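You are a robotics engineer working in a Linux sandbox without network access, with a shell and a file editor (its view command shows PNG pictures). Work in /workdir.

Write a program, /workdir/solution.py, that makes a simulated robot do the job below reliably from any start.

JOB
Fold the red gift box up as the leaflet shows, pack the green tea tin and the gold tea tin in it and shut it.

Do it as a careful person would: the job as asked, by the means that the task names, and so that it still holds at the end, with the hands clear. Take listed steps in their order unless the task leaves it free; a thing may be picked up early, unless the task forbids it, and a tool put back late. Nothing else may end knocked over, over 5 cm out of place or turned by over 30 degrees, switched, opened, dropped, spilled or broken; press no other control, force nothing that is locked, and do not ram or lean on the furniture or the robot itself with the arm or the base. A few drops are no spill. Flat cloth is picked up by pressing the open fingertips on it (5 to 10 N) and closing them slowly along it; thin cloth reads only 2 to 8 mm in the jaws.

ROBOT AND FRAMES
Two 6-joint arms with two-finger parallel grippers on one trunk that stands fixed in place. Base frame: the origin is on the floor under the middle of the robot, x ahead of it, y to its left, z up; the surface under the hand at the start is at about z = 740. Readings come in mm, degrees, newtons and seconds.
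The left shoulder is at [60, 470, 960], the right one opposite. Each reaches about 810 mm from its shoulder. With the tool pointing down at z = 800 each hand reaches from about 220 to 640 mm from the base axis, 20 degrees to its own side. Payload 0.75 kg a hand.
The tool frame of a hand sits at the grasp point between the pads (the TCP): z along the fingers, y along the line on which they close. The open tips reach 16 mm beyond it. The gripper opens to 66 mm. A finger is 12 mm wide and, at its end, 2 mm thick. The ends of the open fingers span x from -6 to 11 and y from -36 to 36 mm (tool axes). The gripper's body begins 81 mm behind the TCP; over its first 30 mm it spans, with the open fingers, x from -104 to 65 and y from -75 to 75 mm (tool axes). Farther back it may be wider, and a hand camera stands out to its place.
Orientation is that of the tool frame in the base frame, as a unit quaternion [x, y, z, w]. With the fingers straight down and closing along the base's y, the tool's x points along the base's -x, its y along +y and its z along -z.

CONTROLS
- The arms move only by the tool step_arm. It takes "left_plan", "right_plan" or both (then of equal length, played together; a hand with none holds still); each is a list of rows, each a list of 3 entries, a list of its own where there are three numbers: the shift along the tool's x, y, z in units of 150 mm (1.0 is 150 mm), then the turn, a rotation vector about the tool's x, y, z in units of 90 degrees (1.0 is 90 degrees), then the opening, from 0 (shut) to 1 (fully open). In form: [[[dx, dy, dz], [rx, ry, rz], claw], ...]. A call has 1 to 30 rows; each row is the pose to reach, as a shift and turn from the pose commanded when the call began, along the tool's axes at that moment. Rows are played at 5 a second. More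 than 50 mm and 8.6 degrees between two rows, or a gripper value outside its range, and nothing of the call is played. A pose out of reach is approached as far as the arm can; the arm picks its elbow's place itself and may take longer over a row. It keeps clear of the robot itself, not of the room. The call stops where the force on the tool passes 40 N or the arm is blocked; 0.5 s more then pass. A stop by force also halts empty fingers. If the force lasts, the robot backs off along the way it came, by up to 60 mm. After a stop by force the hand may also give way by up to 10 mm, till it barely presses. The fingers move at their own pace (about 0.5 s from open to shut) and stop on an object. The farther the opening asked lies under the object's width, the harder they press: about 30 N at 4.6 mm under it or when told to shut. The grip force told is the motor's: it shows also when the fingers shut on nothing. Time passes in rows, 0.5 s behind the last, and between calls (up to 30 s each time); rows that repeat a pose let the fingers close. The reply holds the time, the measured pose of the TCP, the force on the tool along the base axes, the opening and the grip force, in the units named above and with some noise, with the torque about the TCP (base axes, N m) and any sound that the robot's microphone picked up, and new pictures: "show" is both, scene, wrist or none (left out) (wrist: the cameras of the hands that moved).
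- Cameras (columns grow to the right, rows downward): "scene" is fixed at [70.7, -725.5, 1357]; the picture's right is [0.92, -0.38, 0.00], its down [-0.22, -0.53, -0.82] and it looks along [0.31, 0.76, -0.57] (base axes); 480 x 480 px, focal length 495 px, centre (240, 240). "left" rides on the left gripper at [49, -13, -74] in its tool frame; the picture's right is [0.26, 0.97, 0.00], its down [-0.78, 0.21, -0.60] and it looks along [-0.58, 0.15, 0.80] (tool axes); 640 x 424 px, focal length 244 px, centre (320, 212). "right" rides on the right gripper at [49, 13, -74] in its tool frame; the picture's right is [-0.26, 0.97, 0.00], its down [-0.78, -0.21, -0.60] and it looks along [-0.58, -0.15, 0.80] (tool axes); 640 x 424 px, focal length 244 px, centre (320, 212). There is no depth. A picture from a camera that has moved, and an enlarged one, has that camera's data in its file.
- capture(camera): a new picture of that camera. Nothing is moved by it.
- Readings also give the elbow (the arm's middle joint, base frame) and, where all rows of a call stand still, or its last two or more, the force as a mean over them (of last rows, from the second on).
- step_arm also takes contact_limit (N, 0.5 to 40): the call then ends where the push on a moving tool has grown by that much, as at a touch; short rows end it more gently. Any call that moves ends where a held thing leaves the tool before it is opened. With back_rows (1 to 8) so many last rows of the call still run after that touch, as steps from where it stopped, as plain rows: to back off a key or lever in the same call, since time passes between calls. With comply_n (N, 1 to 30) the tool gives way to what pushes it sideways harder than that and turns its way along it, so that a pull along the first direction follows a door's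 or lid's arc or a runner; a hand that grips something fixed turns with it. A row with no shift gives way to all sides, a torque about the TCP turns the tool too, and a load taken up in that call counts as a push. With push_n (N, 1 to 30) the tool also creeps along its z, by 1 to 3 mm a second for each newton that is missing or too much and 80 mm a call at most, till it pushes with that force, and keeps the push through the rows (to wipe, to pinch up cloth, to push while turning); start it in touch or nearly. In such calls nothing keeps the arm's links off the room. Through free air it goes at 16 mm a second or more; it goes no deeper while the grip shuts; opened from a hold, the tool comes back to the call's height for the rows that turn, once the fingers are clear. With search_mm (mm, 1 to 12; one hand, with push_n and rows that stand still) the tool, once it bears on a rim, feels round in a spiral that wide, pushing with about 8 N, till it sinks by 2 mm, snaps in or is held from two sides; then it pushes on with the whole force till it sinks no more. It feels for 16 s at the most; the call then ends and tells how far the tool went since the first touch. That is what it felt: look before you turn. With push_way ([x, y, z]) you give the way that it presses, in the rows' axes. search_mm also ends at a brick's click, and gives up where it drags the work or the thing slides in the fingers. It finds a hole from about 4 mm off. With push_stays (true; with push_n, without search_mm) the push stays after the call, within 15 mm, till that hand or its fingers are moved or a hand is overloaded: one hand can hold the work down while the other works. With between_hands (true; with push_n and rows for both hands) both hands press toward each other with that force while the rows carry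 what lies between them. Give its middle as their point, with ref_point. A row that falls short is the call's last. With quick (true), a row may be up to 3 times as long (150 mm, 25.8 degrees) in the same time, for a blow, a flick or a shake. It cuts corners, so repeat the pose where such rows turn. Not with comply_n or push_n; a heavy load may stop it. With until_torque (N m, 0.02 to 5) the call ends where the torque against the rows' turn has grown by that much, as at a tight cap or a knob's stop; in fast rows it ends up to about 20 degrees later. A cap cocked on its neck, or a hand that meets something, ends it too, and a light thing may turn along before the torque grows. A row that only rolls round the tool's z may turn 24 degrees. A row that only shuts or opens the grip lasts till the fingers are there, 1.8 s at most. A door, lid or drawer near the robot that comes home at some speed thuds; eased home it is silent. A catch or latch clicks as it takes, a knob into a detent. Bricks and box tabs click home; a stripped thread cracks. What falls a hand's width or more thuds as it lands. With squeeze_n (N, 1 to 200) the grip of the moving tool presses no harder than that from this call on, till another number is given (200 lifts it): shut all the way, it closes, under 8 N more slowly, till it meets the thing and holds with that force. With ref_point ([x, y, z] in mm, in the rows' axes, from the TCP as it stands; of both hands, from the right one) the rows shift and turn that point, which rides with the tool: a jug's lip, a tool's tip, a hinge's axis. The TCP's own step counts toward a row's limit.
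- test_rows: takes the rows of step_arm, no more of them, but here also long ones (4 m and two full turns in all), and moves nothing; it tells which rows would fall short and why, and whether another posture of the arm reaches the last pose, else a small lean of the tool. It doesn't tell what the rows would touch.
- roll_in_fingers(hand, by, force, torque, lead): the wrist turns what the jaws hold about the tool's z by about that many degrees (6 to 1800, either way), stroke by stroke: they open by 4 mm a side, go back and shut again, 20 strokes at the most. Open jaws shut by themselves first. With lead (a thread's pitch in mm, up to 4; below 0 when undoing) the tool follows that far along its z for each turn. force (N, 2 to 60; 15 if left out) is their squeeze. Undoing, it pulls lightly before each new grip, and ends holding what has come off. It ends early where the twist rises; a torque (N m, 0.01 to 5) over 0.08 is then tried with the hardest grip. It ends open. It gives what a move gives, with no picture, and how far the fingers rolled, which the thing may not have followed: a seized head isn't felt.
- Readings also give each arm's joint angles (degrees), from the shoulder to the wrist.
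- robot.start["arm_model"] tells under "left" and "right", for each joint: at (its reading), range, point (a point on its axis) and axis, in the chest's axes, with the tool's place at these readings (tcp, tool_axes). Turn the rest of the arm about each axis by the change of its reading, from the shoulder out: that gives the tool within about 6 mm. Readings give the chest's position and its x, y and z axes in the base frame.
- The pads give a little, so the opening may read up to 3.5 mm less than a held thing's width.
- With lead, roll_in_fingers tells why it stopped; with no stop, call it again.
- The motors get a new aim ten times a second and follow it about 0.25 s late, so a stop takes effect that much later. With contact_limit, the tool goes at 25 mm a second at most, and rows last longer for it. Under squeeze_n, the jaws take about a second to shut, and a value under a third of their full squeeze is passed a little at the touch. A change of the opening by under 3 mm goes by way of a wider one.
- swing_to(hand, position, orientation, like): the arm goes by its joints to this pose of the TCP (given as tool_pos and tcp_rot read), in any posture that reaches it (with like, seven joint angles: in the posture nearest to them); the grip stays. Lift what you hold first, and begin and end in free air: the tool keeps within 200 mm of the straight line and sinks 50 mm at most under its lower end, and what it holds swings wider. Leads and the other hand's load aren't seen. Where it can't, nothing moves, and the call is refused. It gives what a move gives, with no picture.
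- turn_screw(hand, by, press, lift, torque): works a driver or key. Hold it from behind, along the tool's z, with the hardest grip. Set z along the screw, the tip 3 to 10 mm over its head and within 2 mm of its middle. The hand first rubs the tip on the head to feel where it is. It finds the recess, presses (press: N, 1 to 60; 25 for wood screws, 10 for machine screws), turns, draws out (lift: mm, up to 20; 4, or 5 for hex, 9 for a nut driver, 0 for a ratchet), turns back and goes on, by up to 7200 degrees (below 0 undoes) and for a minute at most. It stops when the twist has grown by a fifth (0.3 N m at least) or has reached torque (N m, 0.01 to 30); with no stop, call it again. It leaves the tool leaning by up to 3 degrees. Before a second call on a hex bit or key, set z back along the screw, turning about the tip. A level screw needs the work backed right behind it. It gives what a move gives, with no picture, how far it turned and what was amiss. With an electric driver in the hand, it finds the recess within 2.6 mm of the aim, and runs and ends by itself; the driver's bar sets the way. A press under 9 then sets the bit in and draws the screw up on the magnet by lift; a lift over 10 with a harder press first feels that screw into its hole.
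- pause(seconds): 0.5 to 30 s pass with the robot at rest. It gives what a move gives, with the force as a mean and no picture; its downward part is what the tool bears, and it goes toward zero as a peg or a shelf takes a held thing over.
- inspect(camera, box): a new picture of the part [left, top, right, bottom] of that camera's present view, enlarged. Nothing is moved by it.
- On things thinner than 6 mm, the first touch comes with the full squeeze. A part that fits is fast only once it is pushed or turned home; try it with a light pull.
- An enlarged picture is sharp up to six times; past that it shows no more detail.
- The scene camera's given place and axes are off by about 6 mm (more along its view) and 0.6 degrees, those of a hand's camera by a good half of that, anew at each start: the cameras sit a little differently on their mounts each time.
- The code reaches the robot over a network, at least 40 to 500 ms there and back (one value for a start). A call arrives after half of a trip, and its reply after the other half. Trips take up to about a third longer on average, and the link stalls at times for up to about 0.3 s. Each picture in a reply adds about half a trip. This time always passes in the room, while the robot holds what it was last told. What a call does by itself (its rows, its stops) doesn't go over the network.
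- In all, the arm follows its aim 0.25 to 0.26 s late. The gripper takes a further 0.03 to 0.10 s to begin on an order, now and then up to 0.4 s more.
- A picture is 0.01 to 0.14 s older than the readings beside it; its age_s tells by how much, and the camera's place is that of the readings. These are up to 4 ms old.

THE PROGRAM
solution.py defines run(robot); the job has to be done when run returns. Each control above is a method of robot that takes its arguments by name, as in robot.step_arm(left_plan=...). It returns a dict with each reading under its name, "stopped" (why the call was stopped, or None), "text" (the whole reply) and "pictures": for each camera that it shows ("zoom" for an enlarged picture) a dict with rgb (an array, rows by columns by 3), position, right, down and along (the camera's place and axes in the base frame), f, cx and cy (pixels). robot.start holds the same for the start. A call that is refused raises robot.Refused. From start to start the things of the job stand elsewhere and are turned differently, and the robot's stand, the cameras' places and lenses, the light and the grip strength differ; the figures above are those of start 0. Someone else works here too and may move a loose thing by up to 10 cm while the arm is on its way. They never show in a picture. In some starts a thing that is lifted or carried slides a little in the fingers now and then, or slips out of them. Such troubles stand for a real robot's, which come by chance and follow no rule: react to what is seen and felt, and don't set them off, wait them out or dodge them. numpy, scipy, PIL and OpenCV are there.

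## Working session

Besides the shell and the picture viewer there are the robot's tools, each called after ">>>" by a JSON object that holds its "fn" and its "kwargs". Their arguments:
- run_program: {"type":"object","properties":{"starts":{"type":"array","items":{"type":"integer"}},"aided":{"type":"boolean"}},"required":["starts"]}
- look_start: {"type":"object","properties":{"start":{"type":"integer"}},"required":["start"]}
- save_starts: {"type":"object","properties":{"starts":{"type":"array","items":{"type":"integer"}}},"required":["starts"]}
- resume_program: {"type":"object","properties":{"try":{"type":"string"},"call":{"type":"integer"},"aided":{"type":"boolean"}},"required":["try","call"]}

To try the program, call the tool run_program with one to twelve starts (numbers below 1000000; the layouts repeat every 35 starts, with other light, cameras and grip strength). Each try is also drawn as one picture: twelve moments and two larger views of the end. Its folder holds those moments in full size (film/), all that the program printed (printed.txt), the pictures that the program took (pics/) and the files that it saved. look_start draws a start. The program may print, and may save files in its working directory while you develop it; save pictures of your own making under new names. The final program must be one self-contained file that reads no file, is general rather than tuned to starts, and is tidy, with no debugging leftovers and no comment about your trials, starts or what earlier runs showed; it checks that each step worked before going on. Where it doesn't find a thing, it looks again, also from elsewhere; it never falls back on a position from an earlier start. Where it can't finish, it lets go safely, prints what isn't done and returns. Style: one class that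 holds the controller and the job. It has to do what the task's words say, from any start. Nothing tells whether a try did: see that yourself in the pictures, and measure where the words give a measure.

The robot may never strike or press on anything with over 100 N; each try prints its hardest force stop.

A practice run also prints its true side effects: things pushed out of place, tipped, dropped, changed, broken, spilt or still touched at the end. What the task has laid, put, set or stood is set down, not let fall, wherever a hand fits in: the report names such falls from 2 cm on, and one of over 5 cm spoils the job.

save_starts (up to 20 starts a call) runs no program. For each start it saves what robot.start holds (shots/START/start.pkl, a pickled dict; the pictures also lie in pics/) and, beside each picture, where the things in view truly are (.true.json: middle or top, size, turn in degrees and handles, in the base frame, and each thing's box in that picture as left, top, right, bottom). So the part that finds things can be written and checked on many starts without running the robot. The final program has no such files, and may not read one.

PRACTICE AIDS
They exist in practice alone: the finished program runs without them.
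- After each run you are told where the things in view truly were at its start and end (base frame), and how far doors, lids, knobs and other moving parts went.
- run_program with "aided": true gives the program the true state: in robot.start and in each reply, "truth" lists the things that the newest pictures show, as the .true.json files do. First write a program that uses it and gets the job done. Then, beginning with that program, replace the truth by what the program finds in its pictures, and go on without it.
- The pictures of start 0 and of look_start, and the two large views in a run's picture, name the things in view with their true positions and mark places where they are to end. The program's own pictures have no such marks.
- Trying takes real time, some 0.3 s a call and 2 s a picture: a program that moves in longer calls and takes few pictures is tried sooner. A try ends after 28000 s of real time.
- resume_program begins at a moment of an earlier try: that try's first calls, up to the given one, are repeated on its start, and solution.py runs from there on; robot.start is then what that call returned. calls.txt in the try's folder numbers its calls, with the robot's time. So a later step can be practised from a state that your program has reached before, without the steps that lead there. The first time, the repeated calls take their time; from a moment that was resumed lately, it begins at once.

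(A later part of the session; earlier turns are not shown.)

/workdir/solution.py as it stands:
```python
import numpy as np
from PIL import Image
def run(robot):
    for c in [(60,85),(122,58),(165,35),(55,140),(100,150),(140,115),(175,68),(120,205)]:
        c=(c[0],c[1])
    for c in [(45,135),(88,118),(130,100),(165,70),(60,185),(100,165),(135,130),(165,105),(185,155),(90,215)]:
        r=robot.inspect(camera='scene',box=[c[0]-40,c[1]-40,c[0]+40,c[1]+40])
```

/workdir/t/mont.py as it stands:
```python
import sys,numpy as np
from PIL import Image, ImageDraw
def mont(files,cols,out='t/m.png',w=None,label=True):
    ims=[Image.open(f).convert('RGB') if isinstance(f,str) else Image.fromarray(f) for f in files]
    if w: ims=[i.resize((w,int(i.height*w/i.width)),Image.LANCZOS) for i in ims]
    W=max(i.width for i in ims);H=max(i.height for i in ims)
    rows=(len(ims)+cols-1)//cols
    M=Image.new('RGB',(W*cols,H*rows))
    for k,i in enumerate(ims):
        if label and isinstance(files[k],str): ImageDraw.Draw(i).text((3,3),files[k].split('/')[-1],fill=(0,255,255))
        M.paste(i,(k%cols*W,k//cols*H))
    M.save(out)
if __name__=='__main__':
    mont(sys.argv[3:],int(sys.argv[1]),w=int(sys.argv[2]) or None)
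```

View /workdir/t/m.png

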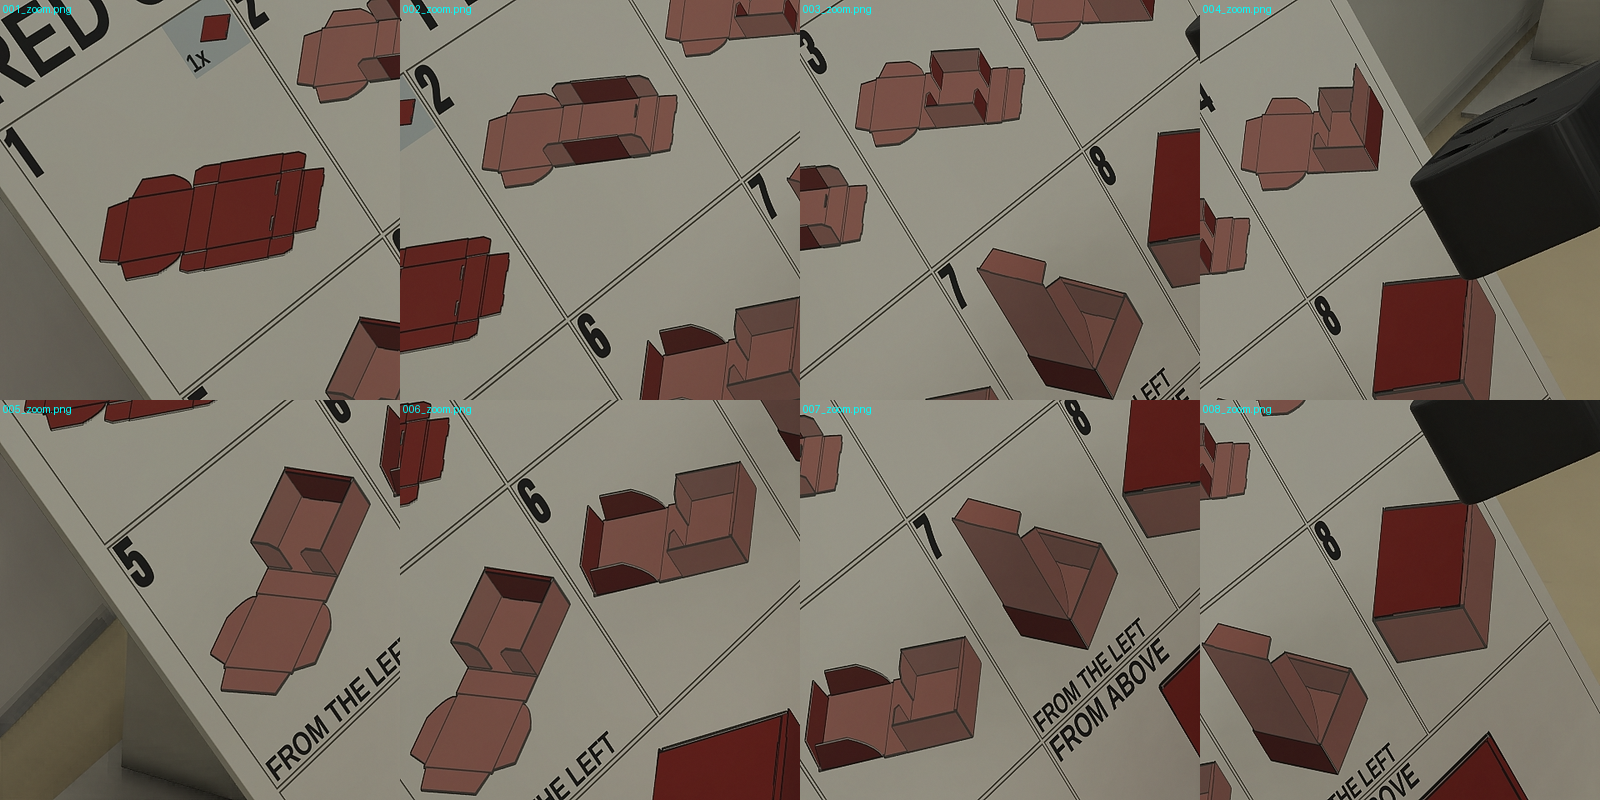

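```bash
cd /workdir; cat > t/geo.py <<'E'
import pickle,json,numpy as np,collections,cv2
from PIL import Image
acc=collections.defaultdict(list)
poses={}
for s in range(35):
    T={}
    for c in ['scene','left','right']:
        T.update({t['name']:t for t in json.load(open(f'shots/{s}/pics/000_{c}.true.json'))['things']})
    b=T['red gift box'];c=np.array(b['centre']);a=np.radians(b['yaw'])
    poses[s]=(c[0],c[1],b['yaw'])
    R=np.array([[np.cos(a),np.sin(a),0],[-np.sin(a),np.cos(a),0],[0,0,1]])
    c[2]=740
    for n,t in T.items():
        if n.startswith('red'):
            for k in ['centre','pivot','top']:
                if k in t: acc[n,k].append(R@(np.array(t[k])-c))
            if 'handles' in t: acc[n,'h'].append(R@(np.array(t['handles'][0])-c))
            if 'axis' in t: acc[n,'axis'].append(R@(np.array(t['axis'])))
for k in sorted(acc): print(k,len(acc[k]),np.mean(acc[k],0).round(1),np.std(acc[k],0).round(1))
pickle.dump(poses,open('t/poses.pkl','wb'))
# rectified
def rect(s,cam,sc=2.5):
    d=pickle.load(open(f'shots/{s}/start.pkl','rb'));p=d['pictures'][cam]
    x0,y0,a=poses[s];a=np.radians(a)
    u,v=np.meshgrid(np.arange(-220,360,1/sc),np.arange(-160,160,1/sc)) # u=box y, v=box x
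    P=np.stack([x0+v*np.cos(a)-u*np.sin(a),y0+v*np.sin(a)+u*np.cos(a),743+0*u],-1)-p['position']
    z=P@p['along'];return cv2.remap(p['rgb'],(p['cx']+p['f']*(P@p['right'])/z).astype('f4'),(p['cy']+p['f']*(P@p['down'])/z).astype('f4'),cv2.INTER_CUBIC)
Image.fromarray(np.vstack([rect(7,'scene',2),rect(9,'scene',2)])).save('t/m.png')
E
python3 t/geo.py
```

```text
('red gift box', 'centre') 35 [0. 0. 1.] [0. 0. 0.]
('red gift box back wall', 'axis') 34 [ 1. -0.  0.] [0. 0. 0.]
('red gift box back wall', 'centre') 34 [1.000e-01 1.083e+02 1.000e+00] [0.6 0.4 0. ]
('red gift box back wall', 'pivot') 34 [ 0.1 81.7  1. ] [0.5 0.4 0. ]
('red gift box front wall', 'axis') 35 [-1.  0.  0.] [0. 0. 0.]
('red gift box front wall', 'centre') 35 [  -0.  -108.3    1. ] [0.7 0.4 0. ]
('red gift box front wall', 'pivot') 35 [  0.1 -81.5   1. ] [0.7 0.4 0. ]
('red gift box inner wall', 'axis') 32 [-1.  0.  0.] [0. 0. 0.]
('red gift box inner wall', 'centre') 32 [  -0.2 -167.6    1. ] [1.  0.5 0. ]
('red gift box inner wall', 'h') 32 [-1.000e-01 -1.856e+02  1.000e+00] [1.  0.4 0. ]
('red gift box inner wall', 'pivot') 32 [-1.000e-01 -1.414e+02  1.000e+00] [0.8 0.4 0. ]
('red gift box inside', 'top') 34 [0.  1.8 3. ] [0.4 0.4 0. ]
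('red gift box left back ear', 'axis') 16 [1. 0. 0.] [0. 0. 0.]
('red gift box left back ear', 'centre') 16 [-113.2  107.3    1. ] [0.5 0.5 0. ]
('red gift box left back ear', 'h') 16 [-102.7  130.1    1. ] [0.5 0.6 0. ]
('red gift box left back ear', 'pivot') 16 [-113.9   78.1    1. ] [0.5 0.5 0. ]
('red gift box left front ear', 'axis') 27 [-1.  0.  0.] [0. 0. 0.]
('red gift box left front ear', 'centre') 27 [-113.1 -107.4    1. ] [0.7 0.7 0. ]
('red gift box left front ear', 'h') 27 [-102.6 -130.     1. ] [0.9 0.6 0. ]
('red gift box left front ear', 'pivot') 27 [-113.8  -78.1    1. ] [0.5 0.6 0. ]
('red gift box left lid wing', 'axis') 27 [0. 1. 0.] [0. 0. 0.]
('red gift box left lid wing', 'centre') 27 [-102.4  214.7    1. ] [1.  0.6 0. ]
('red gift box left lid wing', 'h') 27 [-118.9  227.2    1. ] [1.  0.7 0. ]
('red gift box left lid wing', 'pivot') 27 [-82.  211.3   1. ] [0.9 0.4 0. ]
('red gift box left side', 'axis') 19 [0. 1. 0.] [0. 0. 0.]
('red gift box left side', 'centre') 19 [-1.131e+02  1.000e-01  1.000e+00] [0.3 0.6 0. ]
('red gift box left side', 'pivot') 19 [-86.4   0.1   1. ] [0.4 0.6 0. ]
('red gift box lid', 'axis') 33 [ 1. -0.  0.] [0. 0. 0.]
('red gift box lid', 'centre') 33 [1.000e-01 2.112e+02 1.000e+00] [1.  0.4 0. ]
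('red gift box lid', 'pivot') 33 [1.000e-01 1.346e+02 1.000e+00] [0.7 0.4 0. ]
('red gift box lid flap', 'axis') 30 [ 1. -0.  0.] [0. 0. 0.]
('red gift box lid flap', 'centre') 30 [2.000e-01 3.097e+02 1.000e+00] [1.4 0.4 0. ]
('red gift box lid flap', 'h') 30 [2.000e-01 3.247e+02 1.000e+00] [1.4 0.4 0. ]
('red gift box lid flap', 'pivot') 30 [1.000e-01 2.877e+02 1.000e+00] [1.2 0.4 0. ]
('red gift box right back ear', 'axis') 32 [ 1. -0.  0.] [0. 0. 0.]
('red gift box right back ear', 'centre') 32 [113.1 107.5   1. ] [0.6 0.6 0. ]
('red gift box right back ear', 'h') 32 [108.8 130.1   1. ] [0.7 0.7 0. ]
('red gift box right back ear', 'pivot') 32 [113.9  78.1   1. ] [0.5 0.7 0. ]
('red gift box right front ear', 'axis') 30 [-1.  0.  0.] [0. 0. 0.]
('red gift box right front ear', 'centre') 30 [ 112.9 -107.6    1. ] [0.7 0.7 0. ]
('red gift box right front ear', 'h') 30 [ 108.7 -130.3    1. ] [0.7 0.7 0. ]
('red gift box right front ear', 'pivot') 30 [113.6 -78.3   1. ] [0.6 0.7 0. ]
('red gift box right lid wing', 'axis') 33 [-0. -1.  0.] [0. 0. 0.]
('red gift box right lid wing', 'centre') 33 [102.7 214.5   1. ] [1.  0.5 0. ]
('red gift box right lid wing', 'h') 33 [119.2 227.    1. ] [0.9 0.6 0. ]
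('red gift box right lid wing', 'pivot') 33 [ 82.2 211.4   1. ] [0.9 0.5 0. ]
('red gift box right side', 'axis') 29 [-0. -1.  0.] [0. 0. 0.]
('red gift box right side', 'centre') 29 [ 1.131e+02 -1.000e-01  1.000e+00] [0.4 0.7 0. ]
('red gift box right side', 'pivot') 29 [86.6 -0.1  1. ] [0.4 0.6 0. ]
('red gift box wall top', 'axis') 35 [-1.  0.  0.] [0. 0. 0.]
('red gift box wall top', 'centre') 35 [-1.000e-01 -1.381e+02  1.000e+00] [0.8 0.4 0. ]
('red gift box wall top', 'pivot') 35 [-1.000e-01 -1.346e+02  1.000e+00] [0.7 0.4 0. ]
```

View /workdir/t/m.png

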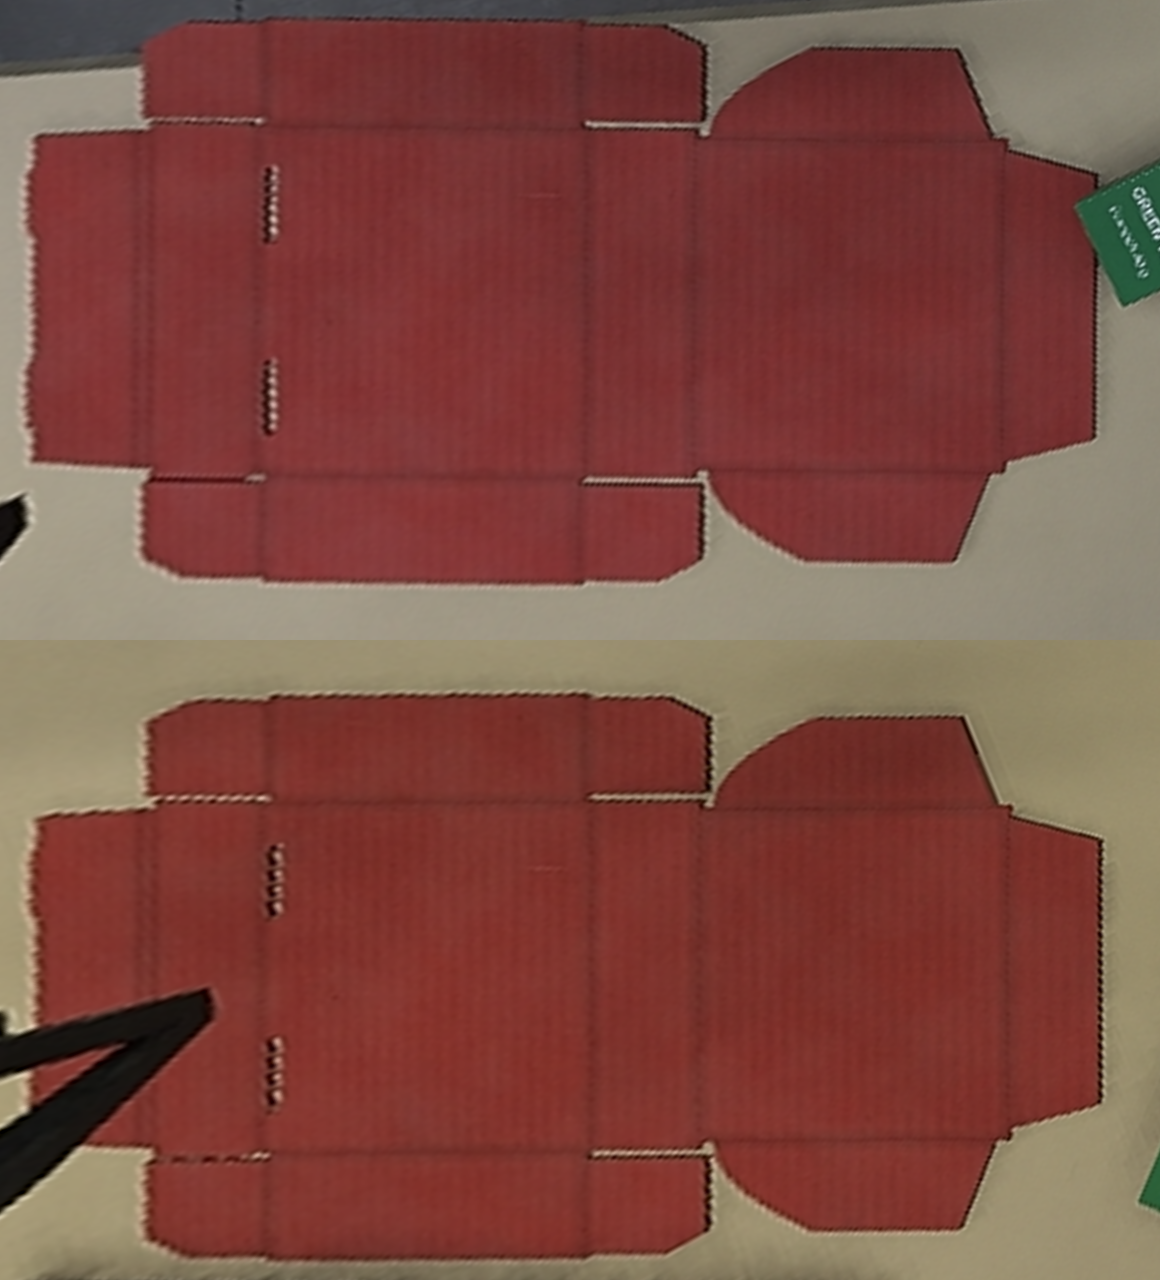

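```bash
cd /workdir
cat > t/base.py <<'E'
import numpy as np, pickle
from scipy.spatial.transform import Rotation as Rot, Slerp
np.set_printoptions(precision=1,suppress=True,linewidth=200)
H=('left','right')
def down(yaw=0,tilt=0,tdir=0):
    """fingers down, closing along base y turned by yaw; then tips leaned toward tdir by tilt"""
    R=Rot.from_euler('z',yaw,degrees=True)*Rot.from_quat([0,1,0,0])
    a=np.radians(tdir)
    return Rot.from_rotvec(np.radians(tilt)*np.array([np.sin(a),-np.cos(a),0]))*R
class C:
    def __init__(s,robot):
        s.r=robot;s.last=robot.start;s.log=[]
        s.cmd={h:[np.array(s.last[h+'_tool_pos'],float),Rot.from_quat(s.last[h+'_tcp_rot'])] for h in H}
        s.g={h:min(1,s.last[h+'_grip_width']/65.7) for h in H}
    def meas(s,h): return np.array(s.last[h+'_tool_pos'],float),Rot.from_quat(s.last[h+'_tcp_rot'])
    def rows(s,h,poses):
        p0,R0=s.cmd[h]
        return [[(R0.inv().apply(p-p0)/150).tolist(),((R0.inv()*R).as_rotvec(degrees=True)/90).tolist(),float(g)] for p,R,g in poses]
    def go(s,left=None,right=None,v=30,w=7,n=1,hold=0,**kw):
        T={h:t for h,t in zip(H,(left,right)) if t is not None}
        for h,t in T.items():
            p=np.array(t[0],float) if t[0] is not None else s.cmd[h][0];R=t[1] if len(t)>1 and t[1] is not None else s.cmd[h][1];g=t[2] if len(t)>2 else s.g[h]
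            T[h]=(p,R,g)
            n=max(n,int(np.ceil(np.linalg.norm(p-s.cmd[h][0])/v)),int(np.ceil(np.degrees((s.cmd[h][1].inv()*R).magnitude())/w)))
        P={}
        for h,(p,R,g) in T.items():
            p0,R0=s.cmd[h];rv=(R0.inv()*R).as_rotvec()
            P[h]=[(p0+(p-p0)*k/n,R0*Rot.from_rotvec(rv*k/n),g) for k in list(range(1,n+1))+[n]*hold]
        return s.play(P,**kw)
    def play(s,P,**kw):
        n=len(next(iter(P.values())))
        for i in range(0,n,30):
            k=dict(kw)
            if i+30<n: k.pop('show',None)
            r=s.r.step_arm(**{h+'_plan':s.rows(h,P[h][i:i+30]) for h in P},**k)
            s.note(r)
            for h in P:
                p,R,g=P[h][i:i+30][-1];s.cmd[h]=[p,R];s.g[h]=g
            if r['stopped']:
                print('STOP',r['stopped'])
                for h in P: s.cmd[h]=list(s.meas(h))
                break
        return r
    def note(s,r):
        if 'left_tool_pos' in r or 'right_tool_pos' in r: s.last={**s.last,**r}
        s.log.append((r,{h:(s.cmd[h][0].copy(),s.cmd[h][1].as_quat()) for h in H}))
    def show(s,h,tag=''):
        p,R=s.meas(h);print(tag,h[0],'cmd',s.cmd[h][0],'err',p-s.cmd[h][0],'rot',(R*s.cmd[h][1].inv()).as_rotvec(degrees=True),'F',np.array(s.last[h+'_contact_force']),'w',s.last[h+'_grip_width'])
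    def truth(s,r=None):
        r=r or s.last;t=r.get('truth');t=t['things'] if isinstance(t,dict) else t
        return {x['name'].replace('red gift box ',''):x for x in t or []}
    def angles(s,r=None):
        T=s.truth(r);b=T.get('red gift box',{})
        print('   T',b.get('centre'),b.get('yaw'),b.get('tilt'),{''.join(w[0] for w in k.split()):round(v['now']) for k,v in T.items() if 'now' in v and abs(v['now'])>.6})
    def save(s): pickle.dump(s.log,open('log.pkl','wb'))
E
cat > t/e1.py <<'E'
def run(robot):
    c=C(robot);print(type(robot.start['truth']),list(c.truth()))
    r=c.go(left=([420,200,950],down(0)),right=([420,-150,950],down(0)),show='both');print(r['text']);print(r.keys())
    c.show('left');c.show('right')
    r=c.go(right=([420,-200,950],down(0)),left=([423,35,800],down(-45),0),show='both');c.show('left')
    for z in range(770,725,-5):
        r=c.go(left=([423,35,z],));c.show('left')
    r=robot.capture(camera='scene');print(r.keys(),r['text']);c.angles(r)
    r=robot.capture(camera='left')
    for z in range(735,775,5):
        r=c.go(left=([423,35,z],));c.show('left')
    for x in list(range(425,445,2))+list(range(445,420,-2)):
        r=c.go(left=([x,35,770],));c.show('left')
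    r=c.go(left=([423,35,730],),contact_limit=5);print(r['text']);c.show('left')
    r=c.go(left=(None,),hold=2);c.show('left');print(r['text'])
    c.save()
E
cat t/base.py t/e1.py > solution.py
```

```text
(no output)
```

>>> {"fn": "run_program", "kwargs": {"starts": [4], "aided": true}}

```text
start 4: the program ran to its end; ended at 38 s after 46 calls; force stops 0; side effects: none; picture: runs/005_start4/film.png
truly, at the start (base frame, mm): red gift box middle [423.0, 35.0, 741.0], turned 180.0 degrees; green tea tin middle [471.0, 379.0, 750.0], turned 92.0 degrees; red gift box inside top [423.0, 33.0, 743.0], turned 180.0 degrees; gold tea tin middle [509.0, -359.0, 750.0], turned -59.0 degrees; red gift box right back ear middle [310.0, -73.0, 741.0], turned to 0.0 degrees (shut 90.0, open 0.0); red gift box wall top middle [423.0, 173.0, 741.0], turned to -0.0 degrees (shut 90.0, open 0.0); red gift box inner wall middle [424.0, 202.0, 741.0], turned to -0.0 degrees (shut 90.0, open 0.0); red gift box right lid wing middle [320.0, -180.0, 741.0], turned to 0.0 degrees (shut 90.0, open 0.0); red gift box front wall middle [423.0, 143.0, 741.0], turned to -0.0 degrees (shut 90.0, open 0.0); red gift box right front ear middle [310.0, 142.0, 741.0], turned to -0.0 degrees (shut 90.0, open 0.0); red gift box back wall middle [423.0, -74.0, 741.0], turned to -0.0 degrees (shut 90.0, open 0.0); red gift box lid middle [423.0, -177.0, 741.0], turned to 0.0 degrees (shut 90.0, open 0.0); red gift box right side middle [310.0, 35.0, 741.0], turned to -0.0 degrees (shut 90.0, open 0.0); red gift box left front ear middle [536.0, 142.0, 741.0], turned to -0.0 degrees (shut 90.0, open 0.0); red gift box lid flap middle [422.0, -275.0, 741.0], turned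 to 0.0 degrees (shut 90.0, open 0.0); red gift box left lid wing middle [525.0, -180.0, 741.0], turned to 0.0 degrees (shut 90.0, open 0.0)
truly, at the end (base frame, mm): red gift box middle [414.0, 34.0, 741.0], turned -179.0 degrees; green tea tin middle [471.0, 379.0, 750.0], turned 92.0 degrees; red gift box inside top [414.0, 33.0, 743.0], turned -179.0 degrees; gold tea tin middle [509.0, -359.0, 750.0], turned -59.0 degrees; red gift box left side middle [527.0, 36.0, 742.0], turned to 0.0 degrees (shut 90.0, open 0.0); red gift box front wall middle [413.0, 143.0, 742.0], turned to 0.0 degrees (shut 90.0, open 0.0); red gift box back wall middle [415.0, -74.0, 741.0], turned to 0.0 degrees (shut 90.0, open 0.0); red gift box right side middle [301.0, 33.0, 742.0], turned to 0.0 degrees (shut 90.0, open 0.0); red gift box wall top middle [413.0, 172.0, 742.0], turned to 0.0 degrees (shut 90.0, open 0.0); red gift box left front ear middle [526.0, 143.0, 742.0], turned to 0.0 degrees (shut 90.0, open 0.0); red gift box left back ear middle [528.0, -72.0, 742.0], turned to 0.0 degrees (shut 90.0, open 0.0); red gift box right front ear middle [300.0, 141.0, 742.0], turned to 0.0 degrees (shut 90.0, open 0.0); red gift box right back ear middle [302.0, -74.0, 742.0], turned to 0.0 degrees (shut 90.0, open 0.0); red gift box inner wall middle [412.0, 202.0, 742.0], turned to 0.0 degrees (shut 90.0, open 0.0); red gift box lid middle [416.0, -177.0, 741.0], turned to -0.0 degrees (shut 90.0, open 0.0); red gift box lid flap middle [418.0, -275.0, 741.0], turned to 0.0 degrees (shut 90.0, open 0.0)
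truly, parts that move: red gift box right back ear turns from 90 (shut) to 0 (open) degrees: 0 at the start, 0 to 0 on the way, 0 at the end; red gift box wall top turns from 90 (shut) to 0 (open) degrees: -0 at the start, -0 to -0 on the way, 0 at the end; red gift box inner wall turns from 90 (shut) to 0 (open) degrees: -0 at the start, -0 to -0 on the way, 0 at the end; red gift box right lid wing turns from 90 (shut) to 0 (open) degrees: 0 at the start, 0 to 0 on the way, 0 at the end; red gift box front wall turns from 90 (shut) to 0 (open) degrees: -0 at the start, -0 to -0 on the way, 0 at the end; red gift box right front ear turns from 90 (shut) to 0 (open) degrees: -0 at the start, -0 to -0 on the way, 0 at the end; red gift box back wall turns from 90 (shut) to 0 (open) degrees: -0 at the start, -0 to -0 on the way, 0 at the end; red gift box lid turns from 90 (shut) to 0 (open) degrees: 0 at the start, 0 to 0 on the way, -0 at the end
l cmd [427.  35. 770.] err [  2.9   4.4 -11.4] rot [1.1 0.5 0.3] F [ 15.6 -15.2  -1.5] w 0.0
 l cmd [425.  35. 770.] err [  3.3   4.3 -11.3] rot [1.1 0.5 0.3] F [ 14.9 -14.9  -3.4] w 0.0
 l cmd [423.  35. 770.] err [  3.8   4.7 -11.3] rot [1.1 0.5 0.3] F [ 15.2 -15.4  -0.9] w 0.0
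 l cmd [421.  35. 770.] err [  3.3   4.7 -11.3] rot [1.2 0.4 0.3] F [ 13.9 -14.6  -2.3] w 0.0
STOP stopped in row 1 (left hand): the force on the tool changed by as much as was asked; the commanded pose now lies on the row's line, as far along as the tool got
clock: 36.9
left_tool_pos: [425.1, 37.6, 758.6]
left_tcp_rot: [0.381, 0.925, 0.005, -0.003]
left_contact_force: [-0.5, -0.5, 0.2]
left_ft_torque: [-0.24, -0.12, 0.0]
left_grip_width: 0.0
left_grasp_force: 21.8
left_joint angles: [49.9, 58.7, 0.0, 52.0, -0.4, 69.8, 5.3]
left_elbow: [245.1, 251.2, 1064.8]
right_tool_pos: [418.7, -199.5, 943.0]
right_tcp_rot: [0.003, 1.0, -0.002, -0.008]
right_contact_force: [-4.6, -2.5, -1.9]
right_ft_torque: [0.11, -0.31, -0.01]
right_grip_width: 66.0
right_grasp_force: 0.0
right_joint angles: [36.8, 20.8, 0.0, 84.0, 0.5, 76.1, 36.9]
right_elbow: [187.0, -372.8, 1217.9]
left joints allow a turn about the tool's z of: [180.0, -170.0]
chest position: [-0.1, -0.1, 959.9]
chest axes: [[1.0, 0.0, 0.0], [0.0, 1.0, 0.0], [0.0, 0.0, 1.0]]
stopped in row 1 (left hand): the force on the tool changed by as much as was asked; the commanded pose now lies on the row's line, as far along as the tool got
 l cmd [425.1  37.6 758.6] err [0. 0. 0.] rot [0. 0. 0.] F [-0.5 -0.5  0.2] w 0.0
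 l cmd [425.1  37.6 758.6] err [-0.1  0.2  0.1] rot [0.  0.1 0. ] F [-0.2 -0.1 -0.1] w 0.0
clock: 38.1
left_tool_pos: [425.0, 37.8, 758.7]
left_tcp_rot: [0.381, 0.925, 0.005, -0.004]
left_contact_force: [-0.2, -0.1, -0.1]
left_mean force: [-0.12, 0.1, -0.49]
left_ft_torque: [-0.27, -0.17, 0.02]
left_grip_width: 0.0
left_grasp_force: 21.7
left_joint angles: [49.9, 58.7, 0.0, 52.0, -0.4, 69.9, 5.3]
left_elbow: [245.1, 251.2, 1064.8]
right_tool_pos: [418.8, -199.5, 943.1]
right_tcp_rot: [0.003, 1.0, -0.002, -0.008]
right_contact_force: [-2.3, -1.4, -1.3]
right_mean force: [-3.62, -2.27, -1.96]
right_ft_torque: [0.09, -0.25, 0.0]
right_grip_width: 66.0
right_grasp_force: 0.0
right_joint angles: [36.8, 20.8, 0.0, 84.0, 0.5, 76.1, 36.9]
right_elbow: [187.0, -372.8, 1217.9]
left joints allow a turn about the tool's z of: [180.0, -170.0]
chest position: [-0.1, -0.1, 959.9]
chest axes: [[1.0, 0.0, 0.0], [0.0, 1.0, 0.0], [0.0, 0.0, 1.0]]
```

```bash
cd /workdir; ls runs/005_start4 runs/005_start4/pics; grep -v -E '^(left_|right_|chest)' runs/005_start4/printed.txt | head -52 | cut -c1-330; head -5 runs/005_start4/calls.txt
```

```text
runs/005_start4:
calls.txt
film
film.png
log.pkl
pics
printed.txt
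solution.py

runs/005_start4/pics:
000_left.json
000_left.png
000_right.json
000_right.png
000_scene.json
000_scene.png
001_left.json
001_left.png
001_right.json
001_right.png
001_scene.json
001_scene.png
002_left.json
002_left.png
002_right.json
002_right.png
002_scene.json
002_scene.png
013_scene.json
013_scene.png
014_left.json
014_left.png
<class 'list'> ['red gift box', 'green tea tin', 'inside', 'gold tea tin', 'right back ear', 'wall top', 'inner wall', 'right lid wing', 'front wall', 'right front ear', 'back wall', 'lid', 'right side', 'left front ear', 'lid flap', 'left lid wing']
clock: 1.4
left joints allow a turn about the tool's z of: [210.0, -130.0]
right joints allow a turn about the tool's z of: [130.0, -210.0]
dict_keys(['stopped', 'text', 'clock', 'left_tool_pos', 'left_tcp_rot', 'left_contact_force', 'left_ft_torque', 'left_grip_width', 'left_grasp_force', 'left_joint angles', 'left_elbow', 'right_tool_pos', 'right_tcp_rot', 'right_contact_force', 'right_ft_torque', 'right_grip_width', 'right_grasp_force', 'right_joint angles', 'rig
 l cmd [420. 200. 950.] err [-1.7 -1.9  6.6] rot [-0.3 -0.3 -0.1] F [ 1.7 -1.3  4. ] w 66.1
 r cmd [ 420. -150.  950.] err [-3.  -0.7  3.9] rot [ 0.   0.2 -0.2] F [-10.4  -7.7  -0.6] w 66.0
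 l cmd [423.  35. 800.] err [1.4 0.4 3.6] rot [-0.2 -0.3  0.5] F [-11.6  14.4   0.8] w 0.0
 l cmd [423.  35. 770.] err [ 3.4 -1.9  7.5] rot [-0.5 -0.3  0.4] F [ 1.9 -2.7  3.4] w 0.0
 l cmd [423.  35. 765.] err [ 2.8 -1.4  5.7] rot [-0.2 -0.3  0.3] F [-3.5  4.6  3.5] w 0.0
 l cmd [423.  35. 760.] err [ 3.4 -2.1  7.2] rot [-0.5 -0.4  0.3] F [ 2.3 -2.8  4.2] w 0.0
 l cmd [423.  35. 755.] err [ 2.7 -1.4  5.5] rot [-0.2 -0.2  0.3] F [-3.5  5.5  2.5] w 0.0
 l cmd [423.  35. 750.] err [ 3.2 -1.9  8.8] rot [-0.4 -0.4  0.3] F [-3.9  6.6  8.4] w 0.0
 l cmd [423.  35. 745.] err [ 3.7 -2.7 13.6] rot [-0.7 -0.5  0.3] F [-4.7  5.3 11.6] w 0.0
 l cmd [423.  35. 740.] err [ 4.5 -3.4 18.8] rot [-0.9 -0.7  0.3] F [-6.5  7.2 16.1] w 0.0
 l cmd [423.  35. 735.] err [ 5.6 -4.8 23.5] rot [-1.2 -1.1  0.3] F [-8.1 10.7 19.1] w 0.0
 l cmd [423.  35. 730.] err [ 6.7 -6.1 28.8] rot [-1.7 -1.3  0.3] F [-11.6  14.1  22.7] w 0.0
dict_keys(['stopped', 'text', 'taken', 'truth', 'pictures']) taken
   T [427.0, 30.0, 741.0] 180.0 0 {}
 l cmd [423.  35. 735.] err [ 7.  -6.4 23.8] rot [-1.7 -1.4  0.3] F [-10.4  12.   18.5] w 0.0
 l cmd [423.  35. 740.] err [ 6.9 -6.4 18.8] rot [-1.7 -1.4  0.3] F [-7.4  9.1 14.7] w 0.0
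 l cmd [423.  35. 745.] err [ 6.9 -6.3 13.8] rot [-1.7 -1.4  0.3] F [ 6.4 -7.3 11.3] w 0.0
 l cmd [423.  35. 750.] err [ 6.3 -5.6  8.8] rot [-1.5 -1.2  0.3] F [  9.6 -11.6   6.2] w 0.0
 l cmd [423.  35. 755.] err [ 4.2 -3.3  3.7] rot [-0.8 -0.7  0.3] F [ 3.4 -2.4  4.6] w 0.0
 l cmd [423.  35. 760.] err [ 3.  -1.9 -1.2] rot [-0.4 -0.3  0.3] F [ 8.2 -8.7  1.8] w 0.0
 l cmd [423.  35. 765.] err [ 1.5  0.3 -6.3] rot [0.1 0.1 0.3] F [ 8.5 -9.5 -0.8] w 0.0
 l cmd [423.  35. 770.] err [  0.3   1.3 -11.2] rot [0.5 0.3 0.3] F [  9.3 -11.   -4.4] w 0.0
 l cmd [425.  35. 770.] err [ -2.6   2.6 -11.3] rot [0.8 0.8 0.2] F [-3.4  4.9 -3. ] w 0.0
 l cmd [427.  35. 770.] err [-2.4  1.1 -7.4] rot [0.7 0.5 0.1] F [-7.4  9.  -1.4] w 0.0
 l cmd [429.  35. 770.] err [-1.9  0.1 -4.1] rot [0.3 0.2 0.1] F [-9.   9.7 -0.1] w 0.0
 l cmd [431.  35. 770.] err [-0.7 -0.7 -0.4] rot [ 0.1 -0.   0.1] F [-11.3  11.8   1.6] w 0.0
 l cmd [433.  35. 770.] err [-0.3 -0.8  2.1] rot [ 0.1 -0.1  0.1] F [-11.4  14.9   1.7] w 0.0
 l cmd [435.  35. 770.] err [-0.9 -1.3  3.2] rot [-0.1 -0.2  0.2] F [-12.9  13.9   2.6] w 0.0
 l cmd [437.  35. 770.] err [-0.7 -1.2  3.4] rot [-0.  -0.1  0.1] F [-13.3  15.4   2.3] w 0.0
 l cmd [439.  35. 770.] err [-0.3 -2.   3.1] rot [-0.  -0.1  0.1] F [-14.   14.9   2.8] w 0.0
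 l cmd [441.  35. 770.] err [-0.6 -1.2  2.6] rot [-0.  -0.1  0.1] F [-13.9  15.5   2.4] w 0.0
 l cmd [443.  35. 770.] err [ 0.  -1.7  2.8] rot [-0.1 -0.2  0.1] F [-14.   14.7   1. ] w 0.0
 l cmd [445.  35. 770.] err [-0.3 -1.1  2.3] rot [-0.  -0.1  0.1] F [-14.1  16.4   2.2] w 0.0
 l cmd [443.  35. 770.] err [ 1.4 -0.8  1.7] rot [ 0.2 -0.2  0.1] F [ 4.8 -5.3  2.2] w 0.0
 l cmd [441.  35. 770.] err [2.7 0.  0.2] rot [ 0.2 -0.1  0.1] F [ 6.  -5.8  1.4] w 0.0
 l cmd [439.  35. 770.] err [ 1.6  1.1 -4. ] rot [0.5 0.3 0.1] F [ 8.5 -9.5  0.4] w 0.0
 l cmd [437.  35. 770.] err [ 0.6  3.3 -8.9] rot [0.9 0.6 0.1] F [ 10.9 -11.5  -2.8] w 0.0
 l cmd [435.  35. 770.] err [  0.7   3.4 -11.4] rot [1.  0.7 0.2] F [ 13.5 -14.9  -1.4] w 0.0
 l cmd [433.  35. 770.] err [  2.3   3.6 -11.4] rot [0.9 0.5 0.2] F [ 14.6 -15.   -1.3] w 0.0
 l cmd [431.  35. 770.] err [  2.7   3.9 -11.5] rot [1.1 0.5 0.3] F [ 15.8 -16.3  -1.7] w 0.0
 l cmd [429.  35. 770.] err [  2.8   4.  -11.4] rot [1.1 0.5 0.3] F [ 14.3 -14.9  -0.9] w 0.0
 l cmd [427.  35. 770.] err [  2.9   4.4 -11.4] rot [1.1 0.5 0.3] F [ 15.6 -15.2  -1.5] w 0.0
 l cmd [425.  35. 770.] err [  3.3   4.3 -11.3] rot [1.1 0.5 0.3] F [ 14.9 -14.9  -3.4] w 0.0
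 l cmd [423.  35. 770.] err [  3.8   4.7 -11.3] rot [1.1 0.5 0.3] F [ 15.2 -15.4  -0.9] w 0.0
 l cmd [421.  35. 770.] err [  3.3   4.7 -11.3] rot [1.2 0.4 0.3] F [ 13.9 -14.6  -2.3] w 0.0
STOP stopped in row 1 (left hand): the force on the tool changed by as much as was asked; the commanded pose now lies on the row's line, as far along as the tool got
clock: 36.9
1 1.4 s step_arm
2 3.7 s step_arm
3 4.7 s step_arm
4 5.5 s step_arm
5 6.2 s step_arm
```

```bash
cd /workdir; P=runs/005_start4/pics; python3 t/mont.py 2 0 $P/001_left.png $P/001_right.png $P/014_left.png $P/013_scene.png
cat > t/kin.py <<'E'
class Kin:
    """6-joint chain from robot.start['arm_model']"""
    def __init__(s,m,chest,axes):
        k=[0,1,3,4,5,6];A=np.array(axes,float).T
        s.at=np.array(m['at'])[k];s.lo,s.hi=np.array(m['range'])[k].T
        s.pt=np.array(m['point'])[k]@A.T+chest;s.ax=np.array(m['axis'])[k]@A.T
        s.ax/=np.linalg.norm(s.ax,axis=1)[:,None]
        s.p=A@np.array(m['tcp'])+chest;s.R=Rot.from_matrix(A@np.array(m['tool_axes']).T).as_matrix()
    def fk(s,q,jac=False):
        R=np.eye(3);t=np.zeros(3);ax=[];pt=[]
        Rs=Rot.from_rotvec(s.ax*np.radians(q-s.at)[:,None]).as_matrix()
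        for i in range(6):
            ax.append(R@s.ax[i]);pt.append(R@s.pt[i]+t)
            t=t+R@(s.pt[i]-Rs[i]@s.pt[i]);R=R@Rs[i]
        p=R@s.p+t
        if not jac: return p,R@s.R
        ax=np.array(ax);pt=np.array(pt)
        return p,R@s.R,np.vstack([np.cross(ax,p-pt).T,ax.T])*np.pi/180,pt
    def ik(s,p,R,q):
        q=np.array(q,float)
        for _ in range(40):
            p1,R1,J,_=s.fk(q,True)
            e=np.r_[p-p1,Rot.from_matrix(R@R1.T).as_rotvec()*200];J[3:]*=200
            if np.linalg.norm(e)<.01: break
            d=np.linalg.solve(J.T@J+1e-3*np.eye(6),J.T@e);q+=d*min(1,20/np.abs(d).max())
        return q
E
cat > t/a.py <<'E'
exec(open('t/base.py').read());exec(open('t/kin.py').read())
np.set_printoptions(precision=2)
st=pickle.load(open('shots/4/start.pkl','rb'));K=Kin(st['arm_model']['left'],np.array(st['chest position']),st['chest axes'])
print(K.fk(np.array([0,0,90,0,90,0.]),True)[::3])
L=pickle.load(open('runs/005_start4/log.pkl','rb'))
for i in range(len(L)-3):
    r=L[i][0];cmd=L[i+1][1]['left']
    q=np.array(r['left_joint angles'])[[0,1,3,4,5,6]]
    p=np.array(r['left_tool_pos']);R=Rot.from_quat(r['left_tcp_rot']).as_matrix()
    qc=K.ik(cmd[0],Rot.from_quat(cmd[1]).as_matrix(),q);qm=K.ik(p,R,q)
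    J=K.fk(q,True)[2]*180/np.pi
    tau=J.T@np.r_[np.array(r['left_contact_force'])/1000,r['left_ft_torque']]
    if i<24 or i%3==0: print(cmd[0],'fkerr',(K.fk(q)[0]-p).round(1),'qc-qm',qc-qm,'tau',tau)
E
python3 t/a.py
```

```text
(array([ 419.3 ,  470.11, 1060.18]), array([[  59.71,  469.92,  911.8 ],
       [  59.71,  469.92,  959.9 ],
       [ 119.31,  469.94, 1259.9 ],
       [ 319.26,  470.  , 1259.93],
       [ 419.27,  470.07, 1259.9 ],
       [ 419.27,  470.12, 1155.19]]))
[420. 200. 950.] fkerr [-0.3  0.2  0.6] qc-qm [-0.29  0.66  0.28 -0.07 -0.46 -0.16] tau [-0.05 -1.56 -1.5   0.12 -0.19  0.05]
[423.  35. 800.] fkerr [-0.   0.4  0. ] qc-qm [ 0.11  0.47 -0.21  0.06  0.1  -0.39] tau [-0.29  2.23  4.8   0.01  3.49  0.07]
[423.  35. 770.] fkerr [ 0.1  0.1 -0.1] qc-qm [ 0.17  0.26  1.   -0.1  -0.69 -0.24] tau [ 0.14 -2.33 -1.73  0.15 -0.45  0.02]
[423.  35. 765.] fkerr [ 0.4  0.  -0.2] qc-qm [ 0.11  0.12  0.92  0.06 -0.68 -0.25] tau [-0.21 -0.65  0.98  0.05  1.4   0.05]
[423.  35. 760.] fkerr [ 0.   0.4 -0.7] qc-qm [ 0.14  0.32  0.82 -0.04 -0.47 -0.18] tau [-0.01 -2.82 -2.01  0.11 -0.46  0.03]
[423.  35. 755.] fkerr [0.1 0.5 0.1] qc-qm [ 0.12  0.05  1.02  0.01 -0.82 -0.22] tau [-0.54  0.12  1.52 -0.06  1.54  0.05]
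[423.  35. 750.] fkerr [ 0.   0.5 -0.2] qc-qm [ 0.1   0.55  0.69  0.07 -0.63 -0.26] tau [-0.71 -2.92  0.29 -0.17  1.84 -0.01]
[423.  35. 745.] fkerr [0.2 0.5 0. ] qc-qm [ 0.14  1.    0.75 -0.09 -0.93 -0.16] tau [ 0.06 -4.74 -0.66  0.13  1.84  0.05]
[423.  35. 740.] fkerr [ 0.1  0.4 -0.2] qc-qm [ 0.14  1.62  0.56 -0.03 -1.   -0.18] tau [ 0.18 -6.74 -1.1   0.13  2.39  0.02]
[423.  35. 735.] fkerr [0.2 0.3 0.7] qc-qm [ 0.09  2.1   0.55  0.09 -1.01 -0.27] tau [-0.45 -7.74 -0.85 -0.05  3.1   0.06]
[423.  35. 730.] fkerr [-0.8 -0.1 -0.6] qc-qm [ 0.14  2.67  0.46 -0.07 -1.03 -0.16] tau [-0.13 -8.81 -0.38  0.03  4.05  0.04]
[423.  35. 735.] fkerr [-0.8 -0.1 -0.6] qc-qm [ 0.13  2.08  0.63 -0.01 -0.51 -0.2 ] tau [ 0.16 -7.53 -0.56  0.14  2.95  0.  ]
[423.  35. 740.] fkerr [-0.6 -0.2 -0.1] qc-qm [ 0.12  1.54  0.71 -0.01 -0.04 -0.21] tau [-0.11 -6.28 -0.83  0.01  2.06  0.01]
[423.  35. 745.] fkerr [-1.   0.1 -0.6] qc-qm [ 0.13  1.01  0.75 -0.01  0.45 -0.2 ] tau [-0.18 -8.54 -6.29  0.05 -2.09  0.05]
[423.  35. 750.] fkerr [-0.6 -0.3  0.4] qc-qm [ 0.13  0.49  0.79 -0.02  0.67 -0.2 ] tau [-0.01 -6.88 -6.67  0.08 -3.34  0.06]
[423.  35. 755.] fkerr [-0.5 -0.2  0.4] qc-qm [ 0.1  -0.07  0.88  0.02  0.21 -0.24] tau [-0.65 -3.71 -2.81 -0.11 -1.1   0.04]
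[423.  35. 760.] fkerr [-0.5 -0.2 -0.2] qc-qm [ 0.11 -0.55  0.86  0.01  0.2  -0.23] tau [-0.45 -3.77 -4.5  -0.06 -2.73  0.05]
[423.  35. 765.] fkerr [-0.6 -0.5 -0.1] qc-qm [ 0.12 -0.97  0.68  0.05  0.14 -0.23] tau [-0.3  -2.37 -3.93 -0.03 -2.8   0.06]
[423.  35. 770.] fkerr [-0.6 -0.  -0.7] qc-qm [ 0.08 -1.42  0.58  0.1   0.27 -0.29] tau [-0.1  -0.69 -3.46  0.06 -3.15  0.06]
[425.  35. 770.] fkerr [ 0.2  0.3 -0.1] qc-qm [-0.01 -1.19  0.1  -0.08 -0.03 -0.16] tau [-0.35  2.65  2.41 -0.04  0.94  0.04]
[427.  35. 770.] fkerr [-0.4 -0.2 -0.1] qc-qm [-0.14 -0.86  0.22  0.09 -0.19 -0.25] tau [-0.1   2.86  3.68  0.04  2.09  0.03]
[429.  35. 770.] fkerr [0.3 0.1 0.1] qc-qm [-0.16 -0.43  0.04  0.05 -0.02 -0.25] tau [0.32 2.33 3.68 0.18 2.35 0.03]
[431.  35. 770.] fkerr [-0.5 -0.3  0.3] qc-qm [-0.13 -0.11  0.15  0.11 -0.09 -0.25] tau [0.49 1.96 4.12 0.25 3.03 0.07]
[433.  35. 770.] fkerr [-0.1  0.1 -0.2] qc-qm [-0.13  0.13  0.16  0.16 -0.24 -0.26] tau [-0.63  2.33  4.76 -0.1   3.52  0.04]
[435.  35. 770.] fkerr [0.3 0.1 0.2] qc-qm [-0.19  0.39 -0.15  0.11 -0.04 -0.45] tau [0.34 1.78 4.48 0.25 3.53 0.08]
[441.  35. 770.] fkerr [-0.7 -0.1 -0.2] qc-qm [-0.14  0.19  0.13  0.05 -0.22 -0.23] tau [0.12 2.26 4.96 0.15 3.9  0.05]
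[443.  35. 770.] fkerr [0.3 0.4 0.1] qc-qm [-0.04 -0.34  1.03  0.27 -0.68 -0.18] tau [-0.09 -2.36 -2.37  0.03 -1.16  0.04]
[437.  35. 770.] fkerr [-0.  -0.1 -0.3] qc-qm [ 0.22 -1.37  0.97  0.11 -0.68  0.11] tau [-0.31 -1.3  -3.57 -0.06 -2.93 -0.05]
[431.  35. 770.] fkerr [-0.2 -0.1 -0.1] qc-qm [ 0.35 -1.98  1.66  0.32 -0.86 -0.08] tau [-0.69 -3.37 -6.02 -0.21 -4.3  -0.03]
[425.  35. 770.] fkerr [-0.2  0.3 -0.2] qc-qm [ 0.43 -1.94  1.61  0.31 -0.85 -0.  ] tau [-0.92 -2.07 -5.17 -0.27 -3.97 -0.  ]
```

View /workdir/t/m.png

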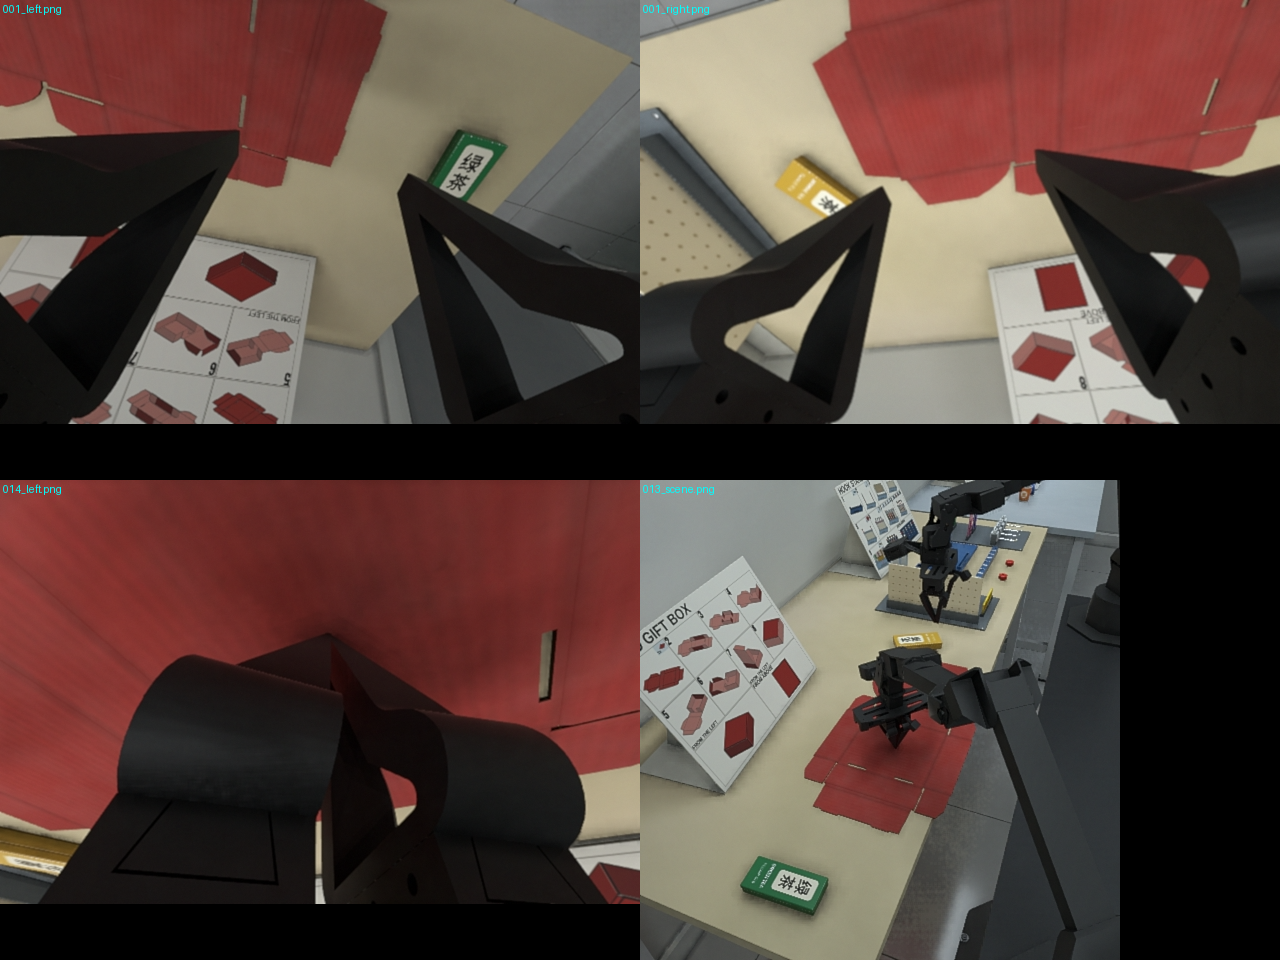

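```bash
cd /workdir; cat > t/e2.py <<'E'
def run(robot):
    c=C(robot);st=robot.start;rng=np.random.default_rng(1)
    K={h:Kin(st['arm_model'][h],np.array(st['chest position']),st['chest axes']) for h in H}
    Q={h:K[h].at.copy() for h in H};D=[]
    def jgo(T,n,hold=0):
        P={}
        for h in H:
            P[h]=[]
            for k in list(range(1,n+1))+[n]*hold:
                p,R=K[h].fk(Q[h]+(T[h]-Q[h])*k/n);P[h].append((p,Rot.from_matrix(R),0))
        r=c.play(P);Q.update(T)
        D.append({h:(T[h].copy(),n,r[h+'_tool_pos'],r[h+'_tcp_rot'],r[h+'_joint angles'],r['clock']) for h in H})
    for (x,y,z,yaw,tilt,td) in [(420,130,830,-45,0,0),(300,130,830,-45,30,0),(560,130,850,-45,0,0),(420,200,830,0,50,-90),(450,110,900,-60,40,-45)]:
        c.go(left=([x,y,z],down(yaw,tilt,td),0),right=([x,-y,z],down(-yaw,tilt,-td),0))
        for h in H: Q[h]=K[h].ik(c.cmd[h][0],c.cmd[h][1].as_matrix(),np.array(c.last[h+'_joint angles'])[[0,1,3,4,5,6]])
        Q0={h:Q[h].copy() for h in H};print(Q0)
        for i in range(40):
            if i%3==0: d={h:rng.choice([-1,1],6)*rng.uniform(0,1,6) for h in H}
            sc=[.5,1,2.5][i//3%3]
            T={h:np.clip(Q[h]+d[h]*sc,Q0[h]-3.5,Q0[h]+3.5) for h in H}
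            jgo(T,int(rng.choice([1,2,5])) if sc<2 else int(rng.choice([2,5])))
            if i%8==7: jgo(dict(Q),3)
    pickle.dump(D,open('D.pkl','wb'));c.save()
E
cat t/base.py t/kin.py t/e2.py > solution.py
```

```text
(no output)
```

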